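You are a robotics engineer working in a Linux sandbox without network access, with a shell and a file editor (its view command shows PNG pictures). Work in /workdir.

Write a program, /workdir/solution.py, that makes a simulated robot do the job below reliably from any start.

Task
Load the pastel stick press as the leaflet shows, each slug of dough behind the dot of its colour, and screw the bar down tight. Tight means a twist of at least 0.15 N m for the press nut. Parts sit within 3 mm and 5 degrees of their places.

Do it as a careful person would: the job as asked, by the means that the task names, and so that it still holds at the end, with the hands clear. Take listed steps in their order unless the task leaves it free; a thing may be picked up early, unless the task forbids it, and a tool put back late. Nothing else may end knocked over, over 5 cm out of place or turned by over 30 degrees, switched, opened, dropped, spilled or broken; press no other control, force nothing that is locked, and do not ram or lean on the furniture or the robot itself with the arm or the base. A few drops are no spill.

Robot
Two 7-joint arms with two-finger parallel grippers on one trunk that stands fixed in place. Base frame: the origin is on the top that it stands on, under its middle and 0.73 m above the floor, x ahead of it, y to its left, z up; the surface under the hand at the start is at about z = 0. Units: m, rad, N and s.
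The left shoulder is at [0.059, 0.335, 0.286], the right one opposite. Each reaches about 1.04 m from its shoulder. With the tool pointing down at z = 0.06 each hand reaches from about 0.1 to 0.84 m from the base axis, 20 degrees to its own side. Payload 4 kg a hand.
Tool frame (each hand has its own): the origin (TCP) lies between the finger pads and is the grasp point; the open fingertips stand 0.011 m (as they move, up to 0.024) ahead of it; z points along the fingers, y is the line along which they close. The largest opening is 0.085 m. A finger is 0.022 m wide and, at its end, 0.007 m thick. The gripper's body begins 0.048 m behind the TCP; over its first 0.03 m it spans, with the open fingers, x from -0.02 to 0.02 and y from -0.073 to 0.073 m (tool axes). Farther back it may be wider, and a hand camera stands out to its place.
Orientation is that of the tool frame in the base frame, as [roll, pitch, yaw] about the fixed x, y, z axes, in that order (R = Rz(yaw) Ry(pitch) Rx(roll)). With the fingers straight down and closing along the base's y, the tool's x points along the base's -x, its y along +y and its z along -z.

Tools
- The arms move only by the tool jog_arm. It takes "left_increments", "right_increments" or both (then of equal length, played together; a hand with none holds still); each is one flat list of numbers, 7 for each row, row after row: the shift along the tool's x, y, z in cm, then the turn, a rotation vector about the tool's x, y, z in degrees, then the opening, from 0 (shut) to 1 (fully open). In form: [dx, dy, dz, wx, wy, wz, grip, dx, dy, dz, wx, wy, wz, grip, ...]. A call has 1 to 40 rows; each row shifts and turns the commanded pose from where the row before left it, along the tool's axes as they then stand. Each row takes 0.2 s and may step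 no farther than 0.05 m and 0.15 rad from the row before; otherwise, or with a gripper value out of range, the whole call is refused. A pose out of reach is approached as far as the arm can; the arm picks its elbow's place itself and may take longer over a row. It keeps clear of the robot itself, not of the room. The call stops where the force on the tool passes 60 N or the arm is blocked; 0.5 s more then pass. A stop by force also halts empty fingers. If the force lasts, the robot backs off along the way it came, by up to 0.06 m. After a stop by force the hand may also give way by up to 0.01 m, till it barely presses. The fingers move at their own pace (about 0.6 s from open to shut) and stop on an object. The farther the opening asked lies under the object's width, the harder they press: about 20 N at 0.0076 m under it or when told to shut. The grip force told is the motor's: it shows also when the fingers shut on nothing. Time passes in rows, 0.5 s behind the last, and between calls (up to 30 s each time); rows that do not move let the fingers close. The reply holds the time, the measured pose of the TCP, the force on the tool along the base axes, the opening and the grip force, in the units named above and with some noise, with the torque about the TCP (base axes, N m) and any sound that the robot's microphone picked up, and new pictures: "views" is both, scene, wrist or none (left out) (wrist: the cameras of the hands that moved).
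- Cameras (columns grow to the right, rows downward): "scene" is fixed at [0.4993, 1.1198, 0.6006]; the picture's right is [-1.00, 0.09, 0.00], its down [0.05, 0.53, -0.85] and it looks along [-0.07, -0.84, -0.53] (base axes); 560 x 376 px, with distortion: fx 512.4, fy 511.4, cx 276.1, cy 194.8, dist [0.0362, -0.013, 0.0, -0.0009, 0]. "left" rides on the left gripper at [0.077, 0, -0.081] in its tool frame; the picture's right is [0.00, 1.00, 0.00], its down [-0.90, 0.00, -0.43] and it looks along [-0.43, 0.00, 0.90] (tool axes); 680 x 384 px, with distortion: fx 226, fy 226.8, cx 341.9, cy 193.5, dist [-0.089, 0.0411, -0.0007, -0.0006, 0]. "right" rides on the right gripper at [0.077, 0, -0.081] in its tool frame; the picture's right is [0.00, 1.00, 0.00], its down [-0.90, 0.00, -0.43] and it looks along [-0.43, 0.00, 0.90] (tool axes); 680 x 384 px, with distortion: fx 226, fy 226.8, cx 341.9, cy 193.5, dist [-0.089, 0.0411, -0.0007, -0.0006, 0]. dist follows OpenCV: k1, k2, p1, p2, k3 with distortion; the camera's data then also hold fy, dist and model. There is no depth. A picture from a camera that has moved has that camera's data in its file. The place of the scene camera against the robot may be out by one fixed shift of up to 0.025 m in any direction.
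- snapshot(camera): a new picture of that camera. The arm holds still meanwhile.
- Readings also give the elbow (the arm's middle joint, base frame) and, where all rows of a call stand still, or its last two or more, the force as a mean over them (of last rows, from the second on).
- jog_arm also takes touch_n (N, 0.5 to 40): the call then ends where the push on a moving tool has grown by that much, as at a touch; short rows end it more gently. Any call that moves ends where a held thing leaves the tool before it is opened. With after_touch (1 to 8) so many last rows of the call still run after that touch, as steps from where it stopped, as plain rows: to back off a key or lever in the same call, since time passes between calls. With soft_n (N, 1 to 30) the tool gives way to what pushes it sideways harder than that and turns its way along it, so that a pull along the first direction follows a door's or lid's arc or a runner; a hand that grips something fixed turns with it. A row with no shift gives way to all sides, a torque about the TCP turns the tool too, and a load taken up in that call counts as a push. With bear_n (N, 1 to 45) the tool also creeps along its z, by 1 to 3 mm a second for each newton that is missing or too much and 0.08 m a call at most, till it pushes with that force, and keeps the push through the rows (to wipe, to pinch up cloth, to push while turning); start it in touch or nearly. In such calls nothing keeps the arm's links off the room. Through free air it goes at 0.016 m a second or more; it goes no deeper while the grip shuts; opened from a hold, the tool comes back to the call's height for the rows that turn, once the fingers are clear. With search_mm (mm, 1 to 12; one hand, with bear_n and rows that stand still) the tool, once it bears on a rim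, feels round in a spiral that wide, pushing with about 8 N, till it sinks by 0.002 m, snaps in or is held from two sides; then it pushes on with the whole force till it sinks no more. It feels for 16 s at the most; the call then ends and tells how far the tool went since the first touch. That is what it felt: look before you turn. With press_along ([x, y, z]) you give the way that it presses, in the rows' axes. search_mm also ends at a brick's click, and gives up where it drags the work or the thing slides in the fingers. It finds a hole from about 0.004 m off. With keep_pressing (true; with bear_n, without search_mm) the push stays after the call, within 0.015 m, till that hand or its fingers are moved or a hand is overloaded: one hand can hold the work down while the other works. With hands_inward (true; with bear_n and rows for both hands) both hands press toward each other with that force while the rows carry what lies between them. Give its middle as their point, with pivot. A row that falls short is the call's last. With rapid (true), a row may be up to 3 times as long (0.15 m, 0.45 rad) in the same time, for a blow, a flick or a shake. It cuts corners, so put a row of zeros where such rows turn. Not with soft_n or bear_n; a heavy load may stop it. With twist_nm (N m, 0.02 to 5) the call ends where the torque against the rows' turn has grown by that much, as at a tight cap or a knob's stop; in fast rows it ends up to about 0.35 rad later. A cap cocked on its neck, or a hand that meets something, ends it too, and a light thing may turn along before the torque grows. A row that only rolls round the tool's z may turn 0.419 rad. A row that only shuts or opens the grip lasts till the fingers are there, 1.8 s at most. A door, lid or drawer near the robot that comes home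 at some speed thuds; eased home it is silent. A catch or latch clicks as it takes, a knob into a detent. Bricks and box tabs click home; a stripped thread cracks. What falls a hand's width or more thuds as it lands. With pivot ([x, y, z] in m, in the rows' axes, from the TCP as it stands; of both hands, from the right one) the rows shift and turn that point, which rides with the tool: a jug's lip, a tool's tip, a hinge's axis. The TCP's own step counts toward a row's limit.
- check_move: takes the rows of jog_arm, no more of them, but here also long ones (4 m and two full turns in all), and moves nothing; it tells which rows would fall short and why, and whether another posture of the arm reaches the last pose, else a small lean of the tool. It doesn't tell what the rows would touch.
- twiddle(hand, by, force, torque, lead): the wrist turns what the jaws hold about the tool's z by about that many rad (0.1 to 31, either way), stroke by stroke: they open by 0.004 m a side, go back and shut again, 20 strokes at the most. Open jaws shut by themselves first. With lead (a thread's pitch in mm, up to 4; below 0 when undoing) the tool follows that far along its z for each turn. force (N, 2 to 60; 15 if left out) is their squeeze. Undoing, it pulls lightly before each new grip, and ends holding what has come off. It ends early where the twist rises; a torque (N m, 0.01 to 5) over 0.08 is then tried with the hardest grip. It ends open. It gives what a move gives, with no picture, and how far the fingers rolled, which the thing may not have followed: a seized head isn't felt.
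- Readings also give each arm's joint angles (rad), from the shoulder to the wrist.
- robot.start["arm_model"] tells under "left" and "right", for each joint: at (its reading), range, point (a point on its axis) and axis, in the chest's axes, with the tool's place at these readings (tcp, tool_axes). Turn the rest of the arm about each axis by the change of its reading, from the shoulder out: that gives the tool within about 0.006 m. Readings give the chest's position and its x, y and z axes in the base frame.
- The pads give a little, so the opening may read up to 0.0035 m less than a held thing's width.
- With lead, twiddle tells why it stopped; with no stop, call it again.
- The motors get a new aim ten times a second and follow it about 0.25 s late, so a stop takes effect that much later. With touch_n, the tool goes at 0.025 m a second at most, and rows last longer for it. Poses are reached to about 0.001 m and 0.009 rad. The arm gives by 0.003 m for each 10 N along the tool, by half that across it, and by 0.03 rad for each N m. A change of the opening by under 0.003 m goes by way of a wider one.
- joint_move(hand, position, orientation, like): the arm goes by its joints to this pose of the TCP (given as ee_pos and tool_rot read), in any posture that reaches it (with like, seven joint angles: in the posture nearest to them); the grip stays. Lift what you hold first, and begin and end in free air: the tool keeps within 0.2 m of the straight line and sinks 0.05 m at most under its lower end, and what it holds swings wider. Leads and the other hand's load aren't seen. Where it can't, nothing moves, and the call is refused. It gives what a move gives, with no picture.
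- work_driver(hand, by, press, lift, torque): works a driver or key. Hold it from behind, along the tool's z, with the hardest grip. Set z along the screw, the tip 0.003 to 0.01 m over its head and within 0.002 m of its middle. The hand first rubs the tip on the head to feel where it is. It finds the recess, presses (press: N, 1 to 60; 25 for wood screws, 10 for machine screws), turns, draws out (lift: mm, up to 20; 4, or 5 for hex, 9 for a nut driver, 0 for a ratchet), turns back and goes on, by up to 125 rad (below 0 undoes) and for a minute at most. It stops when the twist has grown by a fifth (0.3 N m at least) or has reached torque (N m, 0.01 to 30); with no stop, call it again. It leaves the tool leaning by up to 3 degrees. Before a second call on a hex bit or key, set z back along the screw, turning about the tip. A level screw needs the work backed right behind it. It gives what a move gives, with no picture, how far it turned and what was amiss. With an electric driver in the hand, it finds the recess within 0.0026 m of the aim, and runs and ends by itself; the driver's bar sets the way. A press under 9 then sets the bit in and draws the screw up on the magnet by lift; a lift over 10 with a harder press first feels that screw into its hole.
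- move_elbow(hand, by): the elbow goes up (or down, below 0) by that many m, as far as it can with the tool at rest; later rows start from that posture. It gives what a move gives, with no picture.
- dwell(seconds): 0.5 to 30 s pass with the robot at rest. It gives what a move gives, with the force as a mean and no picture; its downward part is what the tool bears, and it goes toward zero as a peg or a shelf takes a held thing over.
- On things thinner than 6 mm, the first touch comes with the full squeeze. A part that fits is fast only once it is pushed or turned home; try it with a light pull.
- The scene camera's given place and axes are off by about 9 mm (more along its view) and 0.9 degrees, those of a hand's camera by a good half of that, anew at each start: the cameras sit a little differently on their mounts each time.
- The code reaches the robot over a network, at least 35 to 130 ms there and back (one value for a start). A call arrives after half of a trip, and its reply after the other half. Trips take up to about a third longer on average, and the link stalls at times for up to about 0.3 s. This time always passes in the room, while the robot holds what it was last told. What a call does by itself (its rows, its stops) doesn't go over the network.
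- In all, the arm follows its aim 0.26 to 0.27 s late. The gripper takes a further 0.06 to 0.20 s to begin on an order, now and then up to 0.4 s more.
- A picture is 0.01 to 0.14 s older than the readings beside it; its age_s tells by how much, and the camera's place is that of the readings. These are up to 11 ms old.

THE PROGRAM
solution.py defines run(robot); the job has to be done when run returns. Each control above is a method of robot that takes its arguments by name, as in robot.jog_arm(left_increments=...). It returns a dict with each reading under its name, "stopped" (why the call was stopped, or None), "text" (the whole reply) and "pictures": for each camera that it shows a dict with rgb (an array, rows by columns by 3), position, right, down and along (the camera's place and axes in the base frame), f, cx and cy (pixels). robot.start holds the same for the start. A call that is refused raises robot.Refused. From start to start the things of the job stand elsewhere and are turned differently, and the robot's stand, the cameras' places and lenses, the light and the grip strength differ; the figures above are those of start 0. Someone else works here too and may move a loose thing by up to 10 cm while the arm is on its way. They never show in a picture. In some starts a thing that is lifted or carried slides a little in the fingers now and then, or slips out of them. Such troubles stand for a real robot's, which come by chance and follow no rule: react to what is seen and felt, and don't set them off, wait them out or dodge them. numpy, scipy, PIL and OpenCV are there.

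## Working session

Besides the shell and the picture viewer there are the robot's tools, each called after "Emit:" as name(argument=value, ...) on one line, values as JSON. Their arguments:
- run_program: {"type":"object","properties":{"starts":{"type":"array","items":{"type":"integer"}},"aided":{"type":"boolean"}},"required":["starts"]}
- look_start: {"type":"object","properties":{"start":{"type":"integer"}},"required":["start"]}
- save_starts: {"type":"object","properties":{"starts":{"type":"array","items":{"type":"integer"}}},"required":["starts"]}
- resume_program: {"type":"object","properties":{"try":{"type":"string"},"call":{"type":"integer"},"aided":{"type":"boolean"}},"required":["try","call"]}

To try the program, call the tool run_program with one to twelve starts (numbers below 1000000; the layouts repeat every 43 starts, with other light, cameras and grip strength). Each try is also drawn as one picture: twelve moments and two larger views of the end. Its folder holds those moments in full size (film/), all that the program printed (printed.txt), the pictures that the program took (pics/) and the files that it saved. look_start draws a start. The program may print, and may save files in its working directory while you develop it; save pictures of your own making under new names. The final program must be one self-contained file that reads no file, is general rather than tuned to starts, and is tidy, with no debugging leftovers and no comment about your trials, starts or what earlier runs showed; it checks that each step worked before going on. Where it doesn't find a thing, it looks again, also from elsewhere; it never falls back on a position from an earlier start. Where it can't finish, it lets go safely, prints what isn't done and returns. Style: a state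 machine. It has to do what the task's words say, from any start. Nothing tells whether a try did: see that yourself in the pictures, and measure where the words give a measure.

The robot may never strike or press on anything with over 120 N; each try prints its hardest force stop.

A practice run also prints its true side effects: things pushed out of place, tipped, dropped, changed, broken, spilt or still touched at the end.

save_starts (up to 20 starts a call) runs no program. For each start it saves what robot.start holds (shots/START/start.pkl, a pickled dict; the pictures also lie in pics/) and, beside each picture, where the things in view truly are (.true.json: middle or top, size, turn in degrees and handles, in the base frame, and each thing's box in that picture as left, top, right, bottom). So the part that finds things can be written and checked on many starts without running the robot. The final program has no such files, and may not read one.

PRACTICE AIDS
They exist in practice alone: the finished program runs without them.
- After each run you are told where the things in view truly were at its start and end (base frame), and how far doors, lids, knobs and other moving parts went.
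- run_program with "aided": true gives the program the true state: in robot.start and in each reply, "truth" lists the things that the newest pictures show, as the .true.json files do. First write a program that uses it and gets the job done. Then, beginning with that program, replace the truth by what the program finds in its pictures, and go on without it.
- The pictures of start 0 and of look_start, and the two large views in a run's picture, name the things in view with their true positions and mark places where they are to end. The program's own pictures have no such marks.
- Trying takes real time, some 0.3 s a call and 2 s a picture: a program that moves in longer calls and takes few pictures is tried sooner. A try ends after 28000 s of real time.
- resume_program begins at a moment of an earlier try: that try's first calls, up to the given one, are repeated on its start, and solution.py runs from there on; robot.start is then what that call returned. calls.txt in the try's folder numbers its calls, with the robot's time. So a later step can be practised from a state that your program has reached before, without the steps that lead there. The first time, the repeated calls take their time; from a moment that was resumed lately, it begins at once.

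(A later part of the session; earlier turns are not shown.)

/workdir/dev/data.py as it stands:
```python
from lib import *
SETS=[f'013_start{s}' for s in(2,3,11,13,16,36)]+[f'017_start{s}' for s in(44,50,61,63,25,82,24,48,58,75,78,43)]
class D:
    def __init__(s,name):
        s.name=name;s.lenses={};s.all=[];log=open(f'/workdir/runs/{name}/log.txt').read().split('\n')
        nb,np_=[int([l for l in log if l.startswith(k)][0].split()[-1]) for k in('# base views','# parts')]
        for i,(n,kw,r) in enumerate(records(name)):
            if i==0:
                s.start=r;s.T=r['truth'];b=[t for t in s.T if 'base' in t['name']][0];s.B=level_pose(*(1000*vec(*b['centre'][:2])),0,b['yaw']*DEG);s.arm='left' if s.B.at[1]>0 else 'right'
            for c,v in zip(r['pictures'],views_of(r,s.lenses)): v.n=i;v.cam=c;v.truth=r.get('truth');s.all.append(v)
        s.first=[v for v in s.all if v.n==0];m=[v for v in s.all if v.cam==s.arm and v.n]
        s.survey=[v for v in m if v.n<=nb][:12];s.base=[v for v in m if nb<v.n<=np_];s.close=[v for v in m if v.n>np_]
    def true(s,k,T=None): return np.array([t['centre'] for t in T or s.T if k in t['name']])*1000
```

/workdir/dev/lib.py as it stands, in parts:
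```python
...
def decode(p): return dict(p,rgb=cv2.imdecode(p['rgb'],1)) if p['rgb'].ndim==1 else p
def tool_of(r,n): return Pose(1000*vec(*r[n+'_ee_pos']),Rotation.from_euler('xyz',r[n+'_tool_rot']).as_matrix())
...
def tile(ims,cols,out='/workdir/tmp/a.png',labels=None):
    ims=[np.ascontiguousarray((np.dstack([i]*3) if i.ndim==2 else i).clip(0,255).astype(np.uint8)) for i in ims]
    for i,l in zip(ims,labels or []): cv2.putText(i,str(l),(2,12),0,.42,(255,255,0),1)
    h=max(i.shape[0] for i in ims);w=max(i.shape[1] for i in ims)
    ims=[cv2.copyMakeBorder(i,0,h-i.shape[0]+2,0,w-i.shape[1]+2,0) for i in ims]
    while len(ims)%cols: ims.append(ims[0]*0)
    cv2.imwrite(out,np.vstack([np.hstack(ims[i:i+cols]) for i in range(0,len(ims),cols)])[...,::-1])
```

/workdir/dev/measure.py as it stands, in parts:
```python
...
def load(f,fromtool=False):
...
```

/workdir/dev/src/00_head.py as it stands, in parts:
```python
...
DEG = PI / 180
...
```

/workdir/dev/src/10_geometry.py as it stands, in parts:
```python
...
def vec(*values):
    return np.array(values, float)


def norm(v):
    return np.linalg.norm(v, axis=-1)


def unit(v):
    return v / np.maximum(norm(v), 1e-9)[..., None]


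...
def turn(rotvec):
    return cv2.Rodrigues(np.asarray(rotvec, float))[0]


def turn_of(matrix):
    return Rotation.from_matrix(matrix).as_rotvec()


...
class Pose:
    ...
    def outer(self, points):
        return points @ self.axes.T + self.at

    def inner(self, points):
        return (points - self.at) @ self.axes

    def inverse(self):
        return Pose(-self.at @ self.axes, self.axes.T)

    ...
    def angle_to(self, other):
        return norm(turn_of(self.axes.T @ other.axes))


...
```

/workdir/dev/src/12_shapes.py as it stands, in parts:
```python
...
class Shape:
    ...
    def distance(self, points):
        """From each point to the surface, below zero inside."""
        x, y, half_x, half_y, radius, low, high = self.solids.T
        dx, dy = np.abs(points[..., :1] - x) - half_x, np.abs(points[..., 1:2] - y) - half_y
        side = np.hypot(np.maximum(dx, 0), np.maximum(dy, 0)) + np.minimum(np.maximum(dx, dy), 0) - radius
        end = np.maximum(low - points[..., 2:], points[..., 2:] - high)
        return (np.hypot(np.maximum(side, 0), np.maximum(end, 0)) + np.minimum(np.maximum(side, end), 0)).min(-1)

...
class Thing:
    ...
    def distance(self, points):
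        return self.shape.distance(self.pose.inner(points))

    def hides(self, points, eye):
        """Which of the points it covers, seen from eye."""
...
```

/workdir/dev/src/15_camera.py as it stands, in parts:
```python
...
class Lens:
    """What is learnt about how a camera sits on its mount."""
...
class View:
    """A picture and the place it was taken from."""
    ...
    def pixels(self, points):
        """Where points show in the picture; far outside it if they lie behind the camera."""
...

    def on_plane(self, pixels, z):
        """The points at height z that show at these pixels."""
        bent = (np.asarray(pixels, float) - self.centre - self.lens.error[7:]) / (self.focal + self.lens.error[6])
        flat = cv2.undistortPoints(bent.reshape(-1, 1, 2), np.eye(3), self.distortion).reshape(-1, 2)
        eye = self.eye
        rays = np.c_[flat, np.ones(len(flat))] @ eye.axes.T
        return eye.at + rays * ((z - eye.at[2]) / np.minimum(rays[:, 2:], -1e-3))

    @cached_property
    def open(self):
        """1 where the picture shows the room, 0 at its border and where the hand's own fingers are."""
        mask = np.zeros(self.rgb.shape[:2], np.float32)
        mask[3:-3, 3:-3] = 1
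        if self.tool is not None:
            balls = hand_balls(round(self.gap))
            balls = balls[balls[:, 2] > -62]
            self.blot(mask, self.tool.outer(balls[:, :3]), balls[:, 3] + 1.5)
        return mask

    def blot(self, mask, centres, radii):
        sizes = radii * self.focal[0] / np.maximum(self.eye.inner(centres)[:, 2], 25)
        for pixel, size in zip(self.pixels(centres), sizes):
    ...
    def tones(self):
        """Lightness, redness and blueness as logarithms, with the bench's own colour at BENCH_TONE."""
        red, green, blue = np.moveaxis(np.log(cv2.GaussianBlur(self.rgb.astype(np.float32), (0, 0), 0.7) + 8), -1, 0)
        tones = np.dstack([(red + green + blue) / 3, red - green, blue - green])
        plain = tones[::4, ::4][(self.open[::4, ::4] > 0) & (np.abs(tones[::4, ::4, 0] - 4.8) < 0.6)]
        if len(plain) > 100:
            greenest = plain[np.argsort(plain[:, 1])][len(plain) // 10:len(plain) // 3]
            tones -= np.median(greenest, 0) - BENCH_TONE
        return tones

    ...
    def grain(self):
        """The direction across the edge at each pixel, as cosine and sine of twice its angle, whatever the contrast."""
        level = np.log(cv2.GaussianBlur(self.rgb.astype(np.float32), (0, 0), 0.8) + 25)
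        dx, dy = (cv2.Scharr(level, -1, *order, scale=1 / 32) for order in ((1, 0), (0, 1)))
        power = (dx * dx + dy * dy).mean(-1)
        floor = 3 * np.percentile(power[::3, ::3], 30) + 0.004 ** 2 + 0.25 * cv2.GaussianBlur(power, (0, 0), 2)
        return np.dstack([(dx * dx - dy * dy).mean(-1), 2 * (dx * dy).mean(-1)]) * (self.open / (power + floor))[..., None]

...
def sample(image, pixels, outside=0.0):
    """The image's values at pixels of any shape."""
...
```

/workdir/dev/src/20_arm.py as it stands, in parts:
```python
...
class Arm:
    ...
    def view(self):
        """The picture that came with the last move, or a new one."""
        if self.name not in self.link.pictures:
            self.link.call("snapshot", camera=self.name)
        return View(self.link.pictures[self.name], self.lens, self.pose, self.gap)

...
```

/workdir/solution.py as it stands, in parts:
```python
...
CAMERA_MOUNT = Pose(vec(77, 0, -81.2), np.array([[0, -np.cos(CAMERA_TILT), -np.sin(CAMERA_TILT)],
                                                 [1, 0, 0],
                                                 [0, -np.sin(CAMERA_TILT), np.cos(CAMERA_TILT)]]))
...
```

```bash
cd /workdir && cat tmp/exp.py tmp/o.py; cat dev/mont.py; ls runs/017_start44 runs/017_start44/pics | head -30; du -sh runs; df -h . | tail -1; nproc; free -m
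```

```text
def _mv(s,p,step=44,look=False,**k): return s.follow(paced(s.aim,[p],step)+[p]*look,look=look,**k)
Arm.move=_mv
def run(robot):
    rec=_Rec(robot);L=Link(rec);arms=[Arm(L,n) for n in('left','right')]
    T0=robot.start['truth'];B=1000*vec(*[t for t in T0 if 'base' in t['name']][0]['centre'])
    by=[t for t in T0 if 'base' in t['name']][0]['yaw']*DEG;posts=[B+k*112*heading(by) for k in(-1,1)]
    a,b=arms if B[1]>0 else arms[::-1];s=np.sign(B[1]);u=heading(s*PI/4)
    W=1000*np.mean([t['centre'] for t in T0 if 'slug' in t['name']],0)-u*190+heading(s*PI/4-PI/2)*60
    JM=0
    for x in arms: x.move(Pose(at_height(x.aim.at,max(330,x.aim.at[2])),x.aim.axes))
    def polar(x,az,r,z,psi,pitch=0): return Pose(at_height(x.shoulder+heading(az)*r,z),tool_axes(az+psi*DEG,pitch*DEG))
    def go(x,p,look=False,jm=False):
        c=rec.clock;t=_time.time()
        try:
            if jm:
                L.call("joint_move", hand=x.name, position=list(p.at / 1000), like=list(x.posture(p)),orientation=list(Rotation.from_matrix(p.axes).as_euler("xyz")));x.aim=x.pose
                if look: x.view()
            else: x.follow(paced(x.aim,x.swing(x.aim,p),ease=2 if look else 12)+[p]*look,look=look)
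        except (Trouble,robot.Refused) as e: P(e)
        P('jm' if jm else 'jog',round(_time.time()-t,1),round(rec.clock-c,1),(x.pose.at-p.at).round(1),x.posture(x.aim).round(2),x.reading('joint angles'),'elbow',round(norm(1000*vec(*x.reading('elbow'))-x.elbow(x.aim))))
        c=rec.clock;x.straighten()
        if rec.clock>c: P('  straightened',round(rec.clock-c,1),x.reading('joint angles'))
    def station(c,z,yaw,pitch=0):
        d=c-a.shoulder;az=bearing(d);psi=np.clip(wrap(yaw-az+PI),-150*DEG,150*DEG)-PI
        return polar(a,az,np.clip(norm(d[:2]),290,620 if z>250 else 660),z,psi/DEG,pitch)
    go(b,polar(b,s*45*DEG,250,400,-40 if s>0 else -320),True)
    plan=[station(W+heading(k*PI/4)*230,320,k*PI/4+PI+(-1)**k*.7) for k in range(8)]+[station(W+heading(k*PI/2+PI/4)*100,320,k*PI/2+PI/4) for k in range(4)]
    j=a.posture(a.aim)[6];plan.sort(key=lambda p:abs(a.posture(p)[6]-np.sign(j)*3))
    for p in plan: go(a,p,True,JM)
    a.follow([a.aim],look=True);P('# still',list(L.pictures))
    P('# base views',rec.n)
    plan=[station(B+heading(by)*dx,175,by+k*PI/2+.3,pt) for k,(dx,pt) in enumerate([(-40,0),(0,0),(40,0),(0,0)])]
    j=a.posture(a.aim)[6];plan.sort(key=lambda p:abs(a.posture(p)[6]-np.sign(j)*3))
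    go(a,Pose(at_height(plan[0].at,290),plan[0].axes))
    for p in plan: go(a,p,True,JM)
    P('# parts',rec.n)
    def truth(): return [(t['name'],1000*vec(*t['centre']),t['tilt'],t['yaw']) for t in rec.truth]
    def moved(ref,skip=None):
        T=truth()
        for n,c,tl,yw in T:
            if skip is not None and norm(c-skip)<3: continue
            d=min(norm(c-c2) for n2,c2,_,_ in ref if n2==n)
            if d>4: P('# MOVED',rec.n,rec.clock,n,c,tl,round(d),'hand',a.pose.at.round());ref.append((n,c,tl,yw))
    ref=[(t['name'],1000*vec(*t['centre']),0,0) for t in T0];moved(ref)
    for name,c,_,_ in list(ref):
        r=norm((c-a.shoulder)[:2])
        if 'base' in name or not 280<r<680 or min(norm((c-p)[:2]) for p in posts)<85: continue
        if (c-W)@heading(s*PI/4-PI/2)>60: continue
        w,zg={'m':(23,60),'r':(22,50),'p':(15,52)}[name[0]]
        az=bearing(c-a.shoulder)
        R=max([tool_axes(az-k*DEG) for k in(60,120,180,240,300)],key=lambda R:min(min(norm((c+77*R[:,0]-p)[:2]) for p in posts),130)+np.random.rand()*10)
        try:
            go(a,Pose(at_height(c,215),R));a.opening=w+24;a.move(Pose(at_height(c,zg+45),R),look=True);moved(ref)
            c2=min((t[1] for t in truth() if t[0]==name),key=lambda x:norm(x-c))
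            if norm(c2-c)>5: continue
            a.move(Pose(at_height(c,zg),R),look=True);moved(ref);a.set_opening(w-9)
            out=[]
            def note():
                t=min((t for t in truth() if t[0]==name),key=lambda t:norm(t[1]-a.pose.at));out.append((rec.n,*a.pose.inner(t[1]).round().astype(int).tolist(),t[2]));moved(ref,t[1])
            try:
                note();a.move(Pose(at_height(c,215),R));note()
                go(a,Pose(at_height(B+unit(B-a.shoulder)*30,215),R),True);note()
                go(a,Pose(at_height(c,215),R));note()
                a.move(Pose(at_height(c,zg+15),R),look=True);note();a.move(Pose(at_height(c,zg),R),step=3,touch_n=4);note()
            finally: P('# carry',name,out,a.gap,a.reading('finger_force'))
        except Trouble as e: P('#',e);L.call('snapshot',camera='scene');moved(ref);a.view()
        a.set_opening(w+14);a.move(Pose(at_height(a.aim.at,215),a.aim.axes))
    P('# real',_time.time()-rec.t0)
import sys;sys.path.insert(0,'dev')
from data import *
ims=[]
for n in ('017_start75','017_start25','013_start36'):
    d=D(n);W=d.B.at;t=time.time()
    X,Y=np.meshgrid(np.arange(0,940,2.),np.arange(450,-450,-2.)+W[1]*.95)
    for z in(12,44):
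        G=np.dstack([X,Y,0*X+z]);S=[];E=0;N=0
        for v in d.survey:
            p=v.pixels(G);ok=(sample(v.open,p)>.99)&(norm(G-v.eye.at)<750);S.append(np.where(ok[...,None],sample(v.tones,p),np.nan))
            if z==12:
                e=np.dstack([v.edge_match(G,heading(a))[0]-v.edge_match(G,heading(a+PI/2))[0] for a in(0,PI/4)])/2;E=E+e*ok[...,None];N=N+ok
        M=np.nan_to_num(np.nanmedian(S,0));g=M[...,0]-(M[...,1]+M[...,2])/3
        ims.append(150*np.exp(np.dstack([g+M[...,1],g,g+M[...,2]])))
        if z==12: ims.append(norm(E)/(N+1)*350)
    print(time.time()-t)
tile(ims,3)
o=[]
for name,kw,r in records('016_start0'):
    if name=='snapshot' and kw['camera']=='left':
        v=views_of(r,{})[0];im=(255*(v.rgb/255)**.6);im[cv2.Canny((v.open*255).astype('u1'),10,20)>0]=(255,0,0);o.append(im[200:,100:580])
tile(o[::2],3,'tmp/b.png')
import sys,cv2,numpy as np
# mont.py out cols scale rot files...
out,cols,sc,rot=sys.argv[1],int(sys.argv[2]),float(sys.argv[3]),int(sys.argv[4])
ims=[]
for f in sys.argv[5:]:
    crop=None
    if ':' in f: f,c=f.split(':');crop=list(map(int,c.split(',')))
    im=cv2.imread(f)
    if crop: im=im[crop[1]:crop[3],crop[0]:crop[2]]
    if rot: im=im[::-1,::-1]
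    im=cv2.resize(im,None,fx=sc,fy=sc,interpolation=cv2.INTER_CUBIC if sc>1 else cv2.INTER_AREA)
    cv2.putText(im,f.split('/')[-1][:-4],(2,12),0,.4,(0,255,255),1)
    ims.append(im)
h=max(i.shape[0] for i in ims);w=max(i.shape[1] for i in ims)
ims=[cv2.copyMakeBorder(i,0,h-i.shape[0],0,w-i.shape[1],0) for i in ims]
while len(ims)%cols: ims.append(ims[0]*0)
cv2.imwrite(out,np.vstack([np.hstack(ims[i:i+cols]) for i in range(0,len(ims),cols)]))
runs/017_start44:
calls.txt
film
film.png
log.txt
pics
printed.txt
rec.pkl
solution.py

runs/017_start44/pics:
000_left.json
000_left.png
000_right.json
000_right.png
000_scene.json
000_scene.png
003_right.json
003_right.png
005_left.json
005_left.png
006_left.json
006_left.png
008_left.json
008_left.png
009_left.json
009_left.png
011_left.json
011_left.png
012_left.json
872M	runs
/dev/vda        252G  2.4G   79G   3% /
2
               total        used        free      shared  buff/cache   available
Mem:            3984         272        3779          13         112        3712
Swap:              0           0           0
```

View /workdir/tmp/a.png

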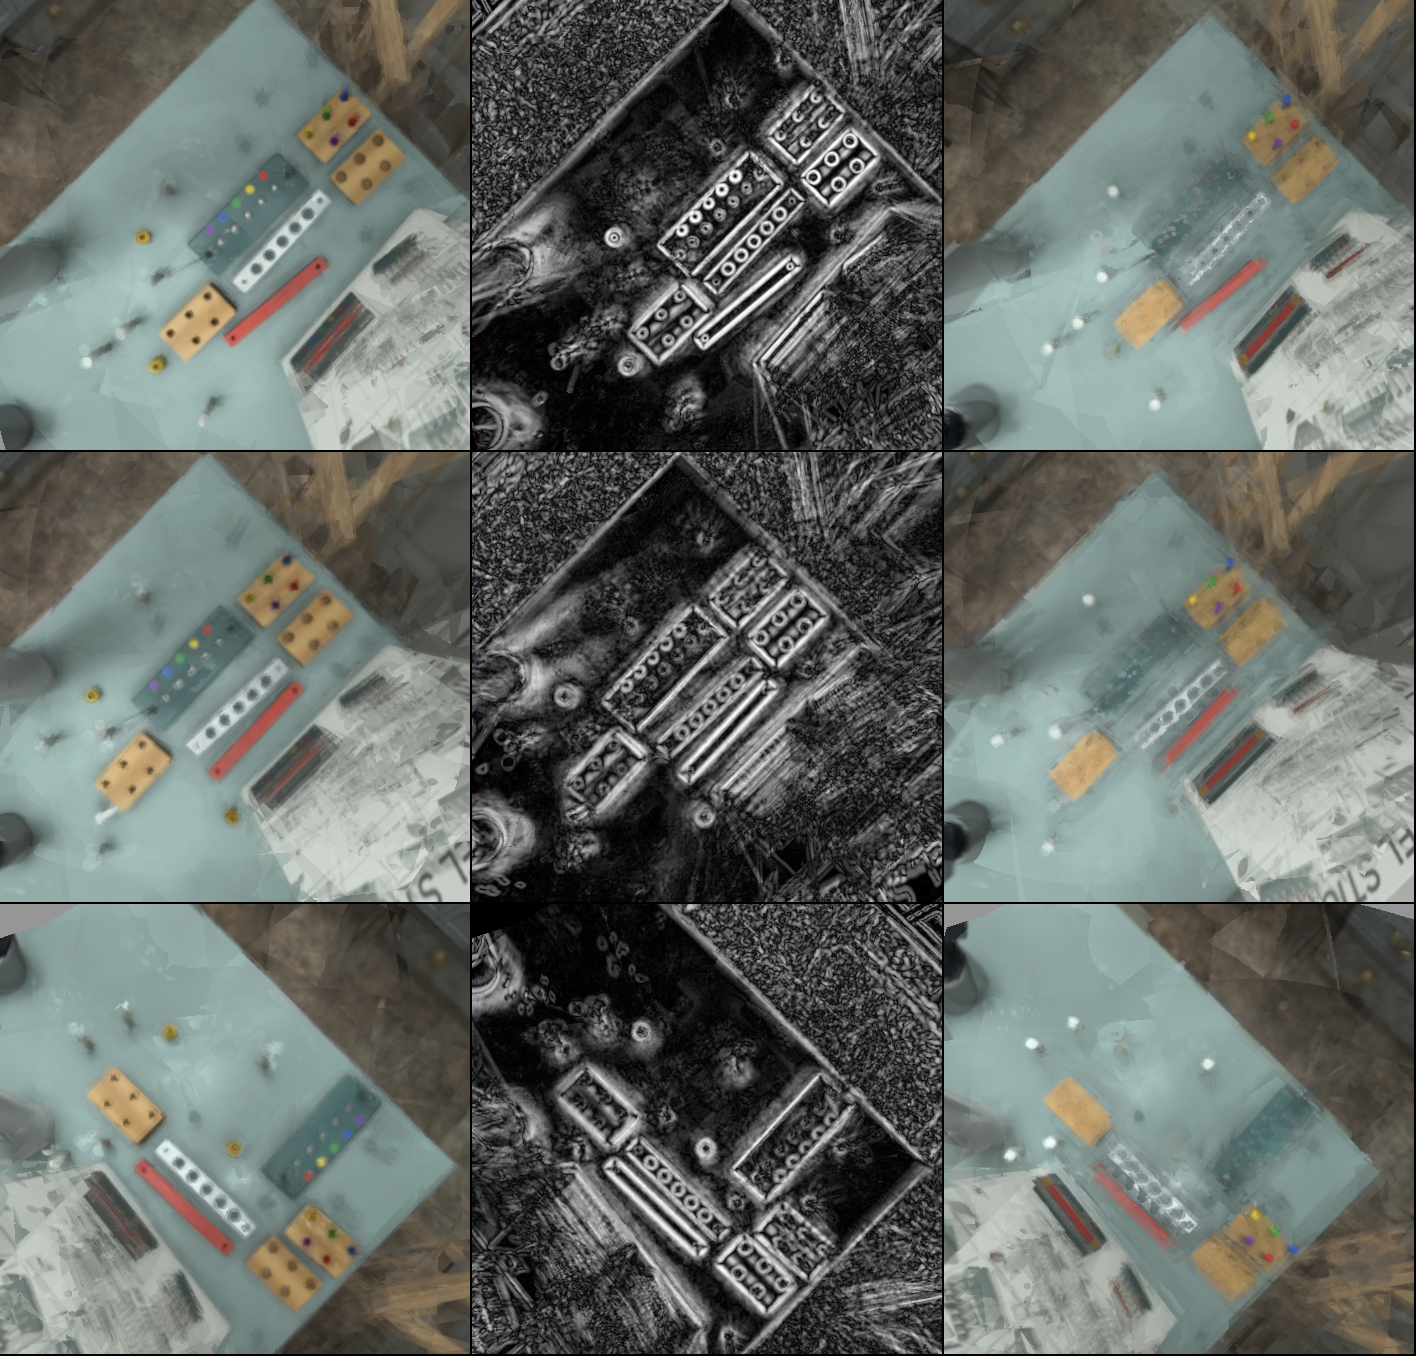

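View /workdir/start0/pics/000_scene.png

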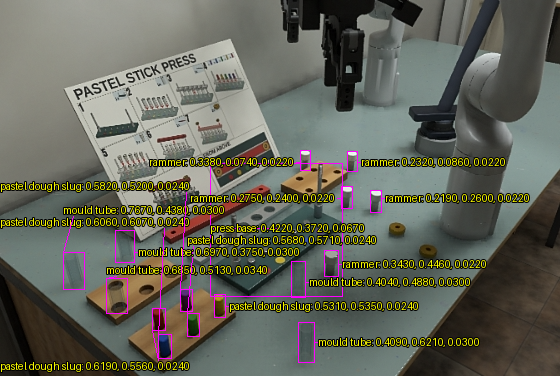

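```bash
cd /workdir && cat > tmp/v.py <<'E'
import sys;sys.path.insert(0,'dev')
from data import *
d=D('017_start75')
ims=[]
for v in d.survey[:8]:
    im=v.rgb.copy()
    for c in d.true('tube'):
        p=v.pixels(c);cv2.circle(im,tuple(np.rint(p).astype(int).tolist()),24,(255,0,255),1)
    ims.append(im)
tile(ims,2)
print([(t['name'],t['centre']) for t in d.T])
E
python3 tmp/v.py
```

```text
[('press base', [0.495, 0.434, 0.067]), ('mould tube', [0.733, 0.394, 0.03]), ('pastel dough slug', [0.703, 0.619, 0.024]), ('rammer', [0.204, 0.161, 0.022]), ('mould tube', [0.818, 0.489, 0.03]), ('pastel dough slug', [0.616, 0.594, 0.024]), ('rammer', [0.264, 0.213, 0.022]), ('mould tube', [0.489, 0.57, 0.03]), ('pastel dough slug', [0.652, 0.632, 0.024]), ('rammer', [0.421, 0.049, 0.022]), ('mould tube', [0.623, 0.746, 0.03]), ('pastel dough slug', [0.687, 0.67, 0.024]), ('rammer', [0.314, 0.307, 0.022]), ('mould tube', [0.521, 0.666, 0.03]), ('pastel dough slug', [0.667, 0.582, 0.024]), ('rammer', [0.335, 0.481, 0.022])]
```

View /workdir/tmp/a.png

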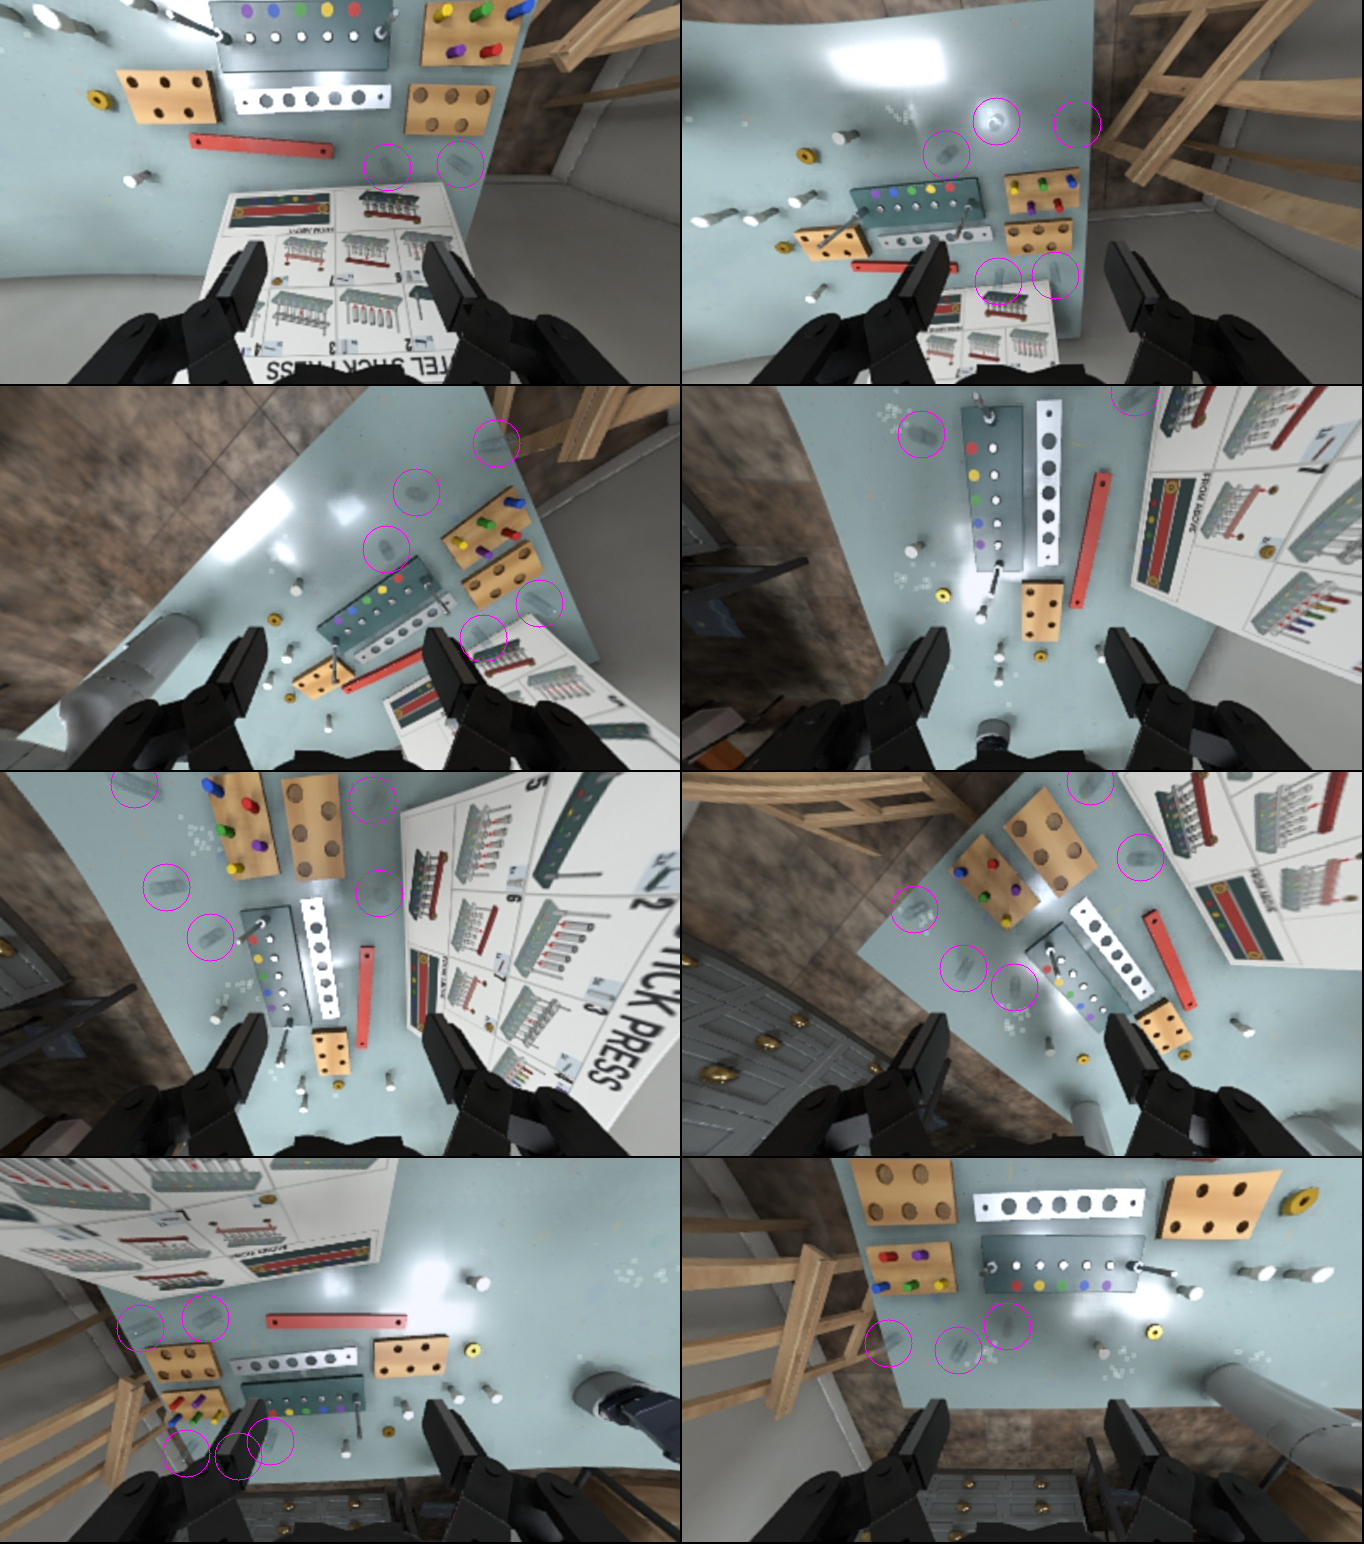

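```bash
cd /workdir && cat > dev/src/16_fit.py <<'E'
# ---------------------------------------------------------------- fitting shapes to pictures

LEVEL_PLAY = vec(5, 5, 0, 0, 0, 0.1)              # how far a fit may shift and turn a thing
LOOSE_PLAY = vec(5, 5, 5, 0.2, 0.2, 0.2)
LENS_PLAY = vec(2, 2, 2, 6, 6, 6, 1, 1, 1)


@dataclass
class Sighting:
    """Points on a thing's edges, and the lines in one picture on which they were found."""
    thing: Thing
    view: View
    points: np.ndarray
    normals: np.ndarray
    found: np.ndarray
    weights: np.ndarray

    def misses(self):
        return ((self.view.pixels(self.thing.pose.outer(self.points)) - self.found) * self.normals).sum(-1)


def visible_edges(thing, view, others):
    eye = view.eye.at
    edges = thing.shape.edges(thing.pose.inner(eye))
    edges = edges[sample(view.open, view.pixels(thing.pose.outer(edges[:, :3]))) > 0.99]
    sight = np.linspace(thing.middle, eye, 12)
    for other in {thing, *others}:
        if len(edges) and other.distance(sight).min() < thing.shape.extent + 20:
            edges = edges[~other.hides(thing.pose.outer(edges[:, :3]), eye)]
    return edges


def sight_edges(thing, view, edges, reach):
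    """Looks across each expected edge, up to reach pixels away, for the real one."""
    pixels = view.pixels(thing.pose.outer(edges[:, :3]))
    along = unit(view.pixels(thing.pose.outer(edges[:, :3] + edges[:, 3:])) - pixels)
    normals = along[:, ::-1] * (1, -1)
    offsets = np.arange(-reach - 1, reach + 1.1, 0.5)
    across = pixels[:, None] + offsets[:, None] * normals[:, None]
    profile = sum(sample(view.smooth, across + side * along[:, None]) for side in (-1, 0, 1)) / 3
    slope = norm(profile[:, 2:] - profile[:, :-2])
    before, here, after = slope[:, :-2], slope[:, 1:-1], slope[:, 2:]
    appeal = (here >= before) * (here > after) * np.sqrt(here) * np.exp(-(offsets[2:-2] / reach) ** 2)
    best = appeal.argmax(1)
    before, here, after, appeal = (values[np.arange(len(best)), best] for values in (before, here, after, appeal))
    offset = offsets[2:-2][best] + np.clip(0.25 * (after - before) / (2 * here - before - after + 1e-6), -0.25, 0.25)
    weights = (appeal > 0) * here ** 2 / (here ** 2 + 5.0 ** 2)
    return Sighting(thing, view, edges[:, :3], normals, pixels + offset[:, None] * normals, weights)


def fit(things, views, others=(), play=LEVEL_PLAY, axes=np.eye(3), lens=None, reach=4):
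    """Moves the things, and the lens if given, until their edges lie on those in the pictures.

    Gives the share of the expected edges that were found."""
    pairs = [(thing, view, visible_edges(thing, view, others)) for thing in things for view in views]
    pairs = [pair for pair in pairs if len(pair[2]) > 5]
    if not pairs:
        return 0.0
    first = [(thing.pose, thing.middle) for thing in things]
    scale = np.r_[np.tile(play, len(things)), LENS_PLAY * (lens is not None)]
    free = np.flatnonzero(scale)
    state = np.r_[np.zeros(6 * len(things)), lens.error / LENS_PLAY if lens else np.zeros(9)]

    def misses(trial):
        changes = trial * scale
        for thing, (pose, middle), change in zip(things, first, changes[:-9].reshape(-1, 6)):
            spin = turn(axes @ change[3:])
            thing.pose = Pose(middle + spin @ (pose.at - middle) + axes @ change[:3], spin @ pose.axes)
        if lens:
            lens.error = changes[-9:]
        return np.concatenate([sighting.misses() for sighting in sightings])

    for span in (reach, reach, max(2, reach // 2), 1.5):
        sightings = [sight_edges(*pair, span) for pair in pairs]
        trust = np.concatenate([sighting.weights for sighting in sightings])
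        miss = misses(state)
        slopes = np.array([(misses(state + 0.01 * np.eye(len(state))[i]) - miss) / 0.01 for i in free]).T
        step = np.zeros(len(free))
        for _ in range(6):
            weights = trust / (1 + ((miss + slopes @ step) / (0.5 * span)) ** 2) ** 2
            step = -np.linalg.solve(slopes.T * weights @ slopes + np.eye(len(free)), slopes.T * weights @ miss + state[free])
        state[free] += step
        miss = misses(state)
    return float(np.mean(trust * (np.abs(miss) < 1)))


E
python3 - <<'E'
import re
p='/workdir/dev/src/15_camera.py';s=open(p).read()
s=s.replace('''    @cached_property
    def tones(self):''','''    @cached_property
    def smooth(self):
        return cv2.GaussianBlur(self.rgb.astype(np.float32), (0, 0), 0.7)

    @cached_property
    def tones(self):''').replace("np.log(cv2.GaussianBlur(self.rgb.astype(np.float32), (0, 0), 0.7) + 8)","np.log(self.smooth + 8)").replace("np.log(cv2.GaussianBlur(self.rgb.astype(np.float32), (0, 0), 0.8) + 25)","np.log(self.smooth + 25)")
s=s.replace('''        mask[3:-3, 3:-3] = 1
        if self.tool is not None:
''','''        mask[3:-3, 3:-3] = 1
        if self.tool is not None:
            mask[-45:] = 0
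''')
open(p,'w').write(s)
E
cat > tmp/c.py <<'E'
import sys;sys.path.insert(0,'dev')
from data import *
out={}
for n in SETS:
    d=D(n);t=time.time();b=Thing(BASE,d.B);L=d.lenses[d.arm]
    q=fit([b],d.survey+d.base,lens=L)
    e=[]
    for v in d.base:
        c=Thing(BASE,b.pose);fit([c],[v],reach=2);e.append(np.r_[(c.pose.at-b.pose.at)[:2]])
    print(n,round(q,2),L.error,(b.pose.at-d.B.at)[:2],round(b.pose.angle_to(d.B)/DEG,2),np.abs(e).max().round(2),round(time.time()-t,1));out[n]=(L.error,b.pose.at,b.pose.axes)
pickle.dump(out,open('tmp/cal.pkl','wb'))
E
python3 tmp/c.py
```

```text
013_start2 0.8 [ 2.59  0.1   4.78 -5.31  3.16 10.22  0.48 -0.51  0.19] [0.42 0.52] 0.2 0.15 0.4
013_start3 0.67 [-1.03 -0.51 -1.46  2.72  4.6   6.17 -2.56 -3.53  0.25] [ 0.71 -0.1 ] 0.31 2.16 0.4
013_start11 0.82 [ 4.25 -1.3  -7.02 -4.31 -2.64  5.47  0.14 -1.11  0.33] [-0.21 -0.21] 0.01 0.35 0.4
013_start13 0.8 [-4.33 -2.46  4.28 -3.67  0.48 -4.39  0.46 -1.09  0.46] [-0.41  0.35] 0.4 0.14 0.4
013_start16 0.81 [ 1.42  0.32 -7.04 -1.39  0.92  3.47  0.31 -0.92  0.58] [-0.03  0.29] 0.08 0.17 0.4
013_start36 0.75 [ 0.75  0.42 -2.46  0.87  1.1  15.4   0.04 -0.44  0.1 ] [-0.03  0.42] 0.17 0.46 0.4
017_start44 0.62 [-2.24 -2.18  4.89 -0.39  4.87  1.16 -4.82 -4.01  1.  ] [ 0.18 -0.54] 0.07 2.52 0.4
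017_start50 0.43 [  0.73   0.96  -0.92  -4.78 -17.21   0.25   0.48  -3.68  -2.  ] [ 0.44 -0.23] 0.14 2.5 0.4
017_start61 0.79 [ 1.53  1.76  1.76  3.64 -5.93 -3.12  0.47 -1.06  0.48] [0.19 0.46] 0.57 0.17 0.4
017_start63 0.78 [-0.76 -1.01  1.77 -0.36 -0.75 -1.85  0.45 -0.9   0.31] [0.4  0.26] 0.03 0.21 0.4
017_start25 0.8 [  0.61  -3.62   2.81 -10.5   -0.9    7.57   0.52  -1.15  -0.35] [ 0.23 -0.01] 0.17 0.28 0.4
017_start82 0.81 [-0.07  2.83 -2.43 -0.52 -2.79  1.22  0.09 -1.26 -0.27] [ 0.56 -0.25] 0.02 0.14 0.3
017_start24 0.28 [-0.38 -0.51 -2.18 -2.51  0.5  15.56  1.83 -0.98 -0.25] [0.62 1.34] 0.84 2.44 0.3
017_start48 0.78 [-5.67  2.04 -0.02 -9.03  3.9  -1.67  0.84 -0.6  -0.11] [0.02 0.61] 0.12 0.41 0.3
017_start58 0.81 [ 0.39  3.28  2.65 -3.6  -6.17 -3.72  0.89 -0.6  -0.08] [ 0.26 -0.15] 0.13 0.25 0.3
017_start75 0.8 [-2.18 -2.76 -4.63 -7.63 -0.64 -3.11  0.13 -1.07  0.07] [0.34 0.01] 0.42 0.32 0.4
017_start78 0.79 [ -5.09   1.6  -11.69   4.08   2.51   1.67   0.19  -0.76  -0.73] [ 0.43 -0.41] 0.19 0.36 0.3
017_start43 0.63 [-0.51  2.32  6.01 11.23  4.02  4.74 -3.82 -1.93  2.46] [ 0.22 -0.3 ] 0.3 2.24 0.4
```

```bash
cd /workdir && sed -i 's/LENS_PLAY = vec(2, 2, 2, 6, 6, 6, 1, 1, 1)/LENS_PLAY = vec(5, 5, 6, 10, 10, 10, 0.7, 0.7, 0.7)/' dev/src/16_fit.py && cat > tmp/c.py <<'E'
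import sys;sys.path.insert(0,'dev')
from data import *
out={}
for n in SETS:
    d=D(n);t=time.time();b=Thing(BASE,d.B);L=d.lenses[d.arm]
    p=d.start['pictures'][d.arm];m=CAMERA_MOUNT.inverse()@tool_of(d.start,d.arm).inverse()@View(decode(p),Lens()).nominal
    q=[round(fit([b],d.survey,lens=L,reach=r),2) for r in (8,6,4)];e0=L.error
    q+=[round(fit([b],d.survey+d.base,lens=L),2)]
    e=[]
    for v in d.base:
        c=Thing(BASE,b.pose);fit([c],[v],reach=2);e.append(np.r_[(c.pose.at-b.pose.at)[:2]])
    print(n,q,L.error.round(1),np.abs(e0-L.error)[:3].max().round(1),(b.pose.at-d.B.at)[:2],np.abs(e).max().round(2),m.at.round(1),(turn_of(m.axes)*1000).round());out[n]=(L.error,b.pose.at,b.pose.axes)
pickle.dump(out,open('tmp/cal.pkl','wb'))
E
python3 tmp/c.py
```

```text
013_start2 [0.8, 0.8, 0.8, 0.81] [ 2.7  0.1  5.2 -5.1  3.3 10.2  0.2 -0.4  0.1] 1.2 [0.44 0.53] 0.12 [-0.4  0.   0.1] [-1.  2. -1.]
013_start3 [0.82, 0.82, 0.82, 0.82] [ 4.7 -0.4 -7.5  4.   3.9  4.7  0.3 -0.7 -0.1] 0.6 [ 0.39 -0.2 ] 0.24 [-0.1 -0.  -0.2] [-1. -0. -1.]
013_start11 [0.82, 0.82, 0.82, 0.82] [ 4.4 -1.2 -7.4 -4.4 -2.5  5.4  0.3 -1.   0.4] 0.5 [-0.24 -0.2 ] 0.26 [ 0.8 -0.4 -0.1] [-2. -1. -1.]
013_start13 [0.81, 0.81, 0.81, 0.8] [-4.4 -2.5  4.5 -3.5  0.8 -4.3  0.3 -1.   0.4] 0.9 [-0.41  0.35] 0.15 [-0.4  0.8  0.2] [-1. -1.  1.]
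013_start16 [0.8, 0.8, 0.8, 0.81] [ 1.5  0.3 -7.3 -1.4  1.1  3.5  0.4 -0.8  0.6] 0.5 [-0.02  0.29] 0.18 [ 0.1  0.3 -0. ] [-1. -0.  2.]
013_start36 [0.74, 0.74, 0.74, 0.75] [ 0.8  0.4 -2.5  0.9  1.2 15.5  0.1 -0.4  0.1] 1.3 [-0.02  0.42] 0.47 [ 0.1 -0.1 -0.2] [ 0. -1. -0.]
017_start44 [0.83, 0.83, 0.83, 0.83] [ 2.5 -6.9 -4.8 -7.5  9.3 -0.6  0.2 -0.5  0.1] 0.4 [ 0.29 -0.23] 0.16 [-0.4  0.7  0.6] [-1.  1.  2.]
017_start50 [0.79, 0.79, 0.79, 0.79] [ 1.   6.3 -3.  -8.3 -6.  -1.8 -0.1 -1.2  0.2] 0.8 [-0.14  0.52] 0.31 [ 0.3 -0.2 -0.3] [-1.  1. -0.]
017_start61 [0.79, 0.79, 0.79, 0.79] [ 1.5  1.7  1.9  3.8 -5.7 -3.1  0.4 -1.   0.4] 0.4 [0.19 0.47] 0.17 [ 0.3 -0.7 -0.2] [-1.  1.  1.]
017_start63 [0.78, 0.78, 0.78, 0.78] [-0.7 -1.1  1.9 -0.4 -0.4 -1.8  0.4 -0.8  0.3] 1.4 [0.4  0.26] 0.22 [0.6 0.5 0.2] [-0. -2.  0.]
017_start25 [0.79, 0.79, 0.79, 0.8] [  0.6  -3.7   2.9 -10.8  -0.6   7.6   0.5  -1.1  -0.3] 1.4 [ 0.24 -0.02] 0.29 [-0.3  0.9  0.1] [0. 1. 0.]
017_start82 [0.81, 0.81, 0.81, 0.81] [-0.1  2.9 -2.5 -0.6 -2.6  1.3  0.1 -1.2 -0.2] 0.2 [ 0.56 -0.25] 0.14 [-0.6  0.2 -0.1] [ 0. -1.  1.]
017_start24 [0.81, 0.81, 0.81, 0.82] [ 0.5  7.1  4.4 -7.1  4.  -4.7  0.1 -1.2  0.1] 0.9 [-0.42  0.21] 0.3 [ 0.6 -0.7 -0.3] [ 1.  0. -1.]
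017_start48 [0.8, 0.8, 0.8, 0.81] [-5.7  2.5  0.6 -8.7  3.8 -1.5  0.4 -0.6  0.1] 0.3 [0.04 0.55] 0.29 [ 0.4 -0.4 -0.1] [-1.  0. -1.]
017_start58 [0.82, 0.82, 0.83, 0.83] [ 0.3  3.3  3.3 -3.7 -5.9 -3.8  0.5 -0.6 -0. ] 1.3 [ 0.23 -0.12] 0.22 [-0.7  0.  -0.3] [0. 1. 0.]
017_start75 [0.8, 0.8, 0.8, 0.8] [-2.2 -2.8 -4.8 -7.7 -0.4 -3.1  0.3 -1.   0.1] 1.4 [0.34 0.01] 0.3 [0.6 0.5 0. ] [ 2. -1.  1.]
017_start78 [0.79, 0.79, 0.79, 0.79] [ -5.1   1.7 -12.6   3.5   2.6   1.7   0.7  -0.7  -0.6] 0.7 [ 0.45 -0.41] 0.36 [-0.5  0.2 -0. ] [-0. -1.  2.]
017_start43 [0.82, 0.82, 0.82, 0.82] [ 2.1 -6.3  0.1 -0.4  3.9  3.4 -0.2 -0.6  0.4] 1.1 [ 0.42 -0.36] 0.23 [-0.5  0.4  0.3] [-1. -1.  1.]
```

```bash
cd /workdir && cat > dev/src/17_chart.py <<'E'
# ---------------------------------------------------------------- finding things

class Chart:
    """A level square of the room seen from above, as several views together show it."""

    def __init__(self, views, centre, size, cell=2.0):
        span = np.arange(-size / 2, size / 2 + 0.1, cell)
        self.views, self.cell = views, cell
        self.points = centre + np.stack(np.meshgrid(span, span, [0.0]), -1)[:, :, 0]
        self.pixels = [view.pixels(self.points).astype(np.float32) for view in views]
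        self.shown = np.array([sample(view.open, pixels) > 0.99 for view, pixels in zip(views, self.pixels)])
        self.count = self.shown.sum(0)

    @cached_property
    def tones(self):
        """The median over the views, which is free of glare and of things at other heights."""
        stack = np.array([sample(view.tones, pixels) for view, pixels in zip(self.views, self.pixels)])
        stack[~self.shown] = 9.0
        return np.take_along_axis(np.sort(stack, 0), np.maximum(self.count - 1, 0)[None, ..., None] // 2, 0)[0]

    @cached_property
    def grain(self):
        """The direction across the edges on which the views agree, as cosine and sine of twice its angle."""
        total, weights = 0.0, 0.5
        for view, pixels, shown in zip(self.views, self.pixels, self.shown):
            across = np.sqrt(sample(view.grain, pixels).view(np.complex64)).view(np.float32)
            y, x = ((slope * across).sum(-1) for slope in np.gradient(pixels, axis=(0, 1)))
            weight = shown * view.nearness(self.points)
            total += np.dstack([x * x - y * y, 2 * x * y]) * (weight * (across ** 2).sum(-1) / (x * x + y * y + 1e-9))[..., None]
            weights += weight
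        return np.float32(total / weights[..., None])

    def gather(self, image, offsets, weights=1.0):
        """For each cell, the mean of the image at these offsets from it, times their weights."""
        cells = np.rint(offsets[:, 1::-1] / self.cell).astype(int)
        half = np.abs(cells).max()
        kernel = np.zeros((2 * half + 1,) * 2, np.float32)
        np.add.at(kernel, tuple((cells + half).T), weights / len(cells))
        return cv2.filter2D(np.float32(image), -1, kernel, borderType=cv2.BORDER_CONSTANT)


E
python3 - <<'E'
p='/workdir/dev/src/15_camera.py';s=open(p).read()
s=s.replace('''    def on_plane(self''','''    def nearness(self, points):
        """How much the picture counts for points at this distance."""
        return 1 / (0.5 + (norm(points - self.eye.at) / (2.6 * self.focal[0])) ** 3)

    def on_plane(self''')
open(p,'w').write(s)
p='/workdir/dev/data.py';s=open(p).read()
s+='''
def DC(n):
    d=D(n);e,at,ax=pickle.load(open('/workdir/tmp/cal.pkl','rb'))[n];d.lenses[d.arm].error=e;d.B=Pose(at,ax);return d
def rgb(M):
    g=M[...,0]-(M[...,1]+M[...,2])/3;return 150*np.exp(np.dstack([g+M[...,1],g,g+M[...,2]]).clip(-9,3))
'''
open(p,'w').write(s)
E
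cat > tmp/o.py <<'E'
import sys;sys.path.insert(0,'dev')
from data import *
ims=[];lab=[]
d=DC('017_start75')
for c,zs in(((668,620),(12,)),((735,535),(12,16)),((397,228),(20,24,28))):
  for z in zs:
    t=time.time();C=Chart(d.survey+d.base,vec(*c,z),200,.5)
    R=cv2.getRotationMatrix2D((200,200),45,1)
    ims+=[cv2.warpAffine(np.float32(i),R,(401,401))[60:340,30:370] for i in(rgb(C.tones),norm(C.grain)*350)];lab+=[z,z];print(time.time()-t)
tile(ims,4,labels=lab)
E
python3 tmp/o.py
```

```text
1.6152961254119873
0.8146052360534668
0.8037469387054443
0.7917206287384033
0.7996556758880615
0.7916500568389893
```

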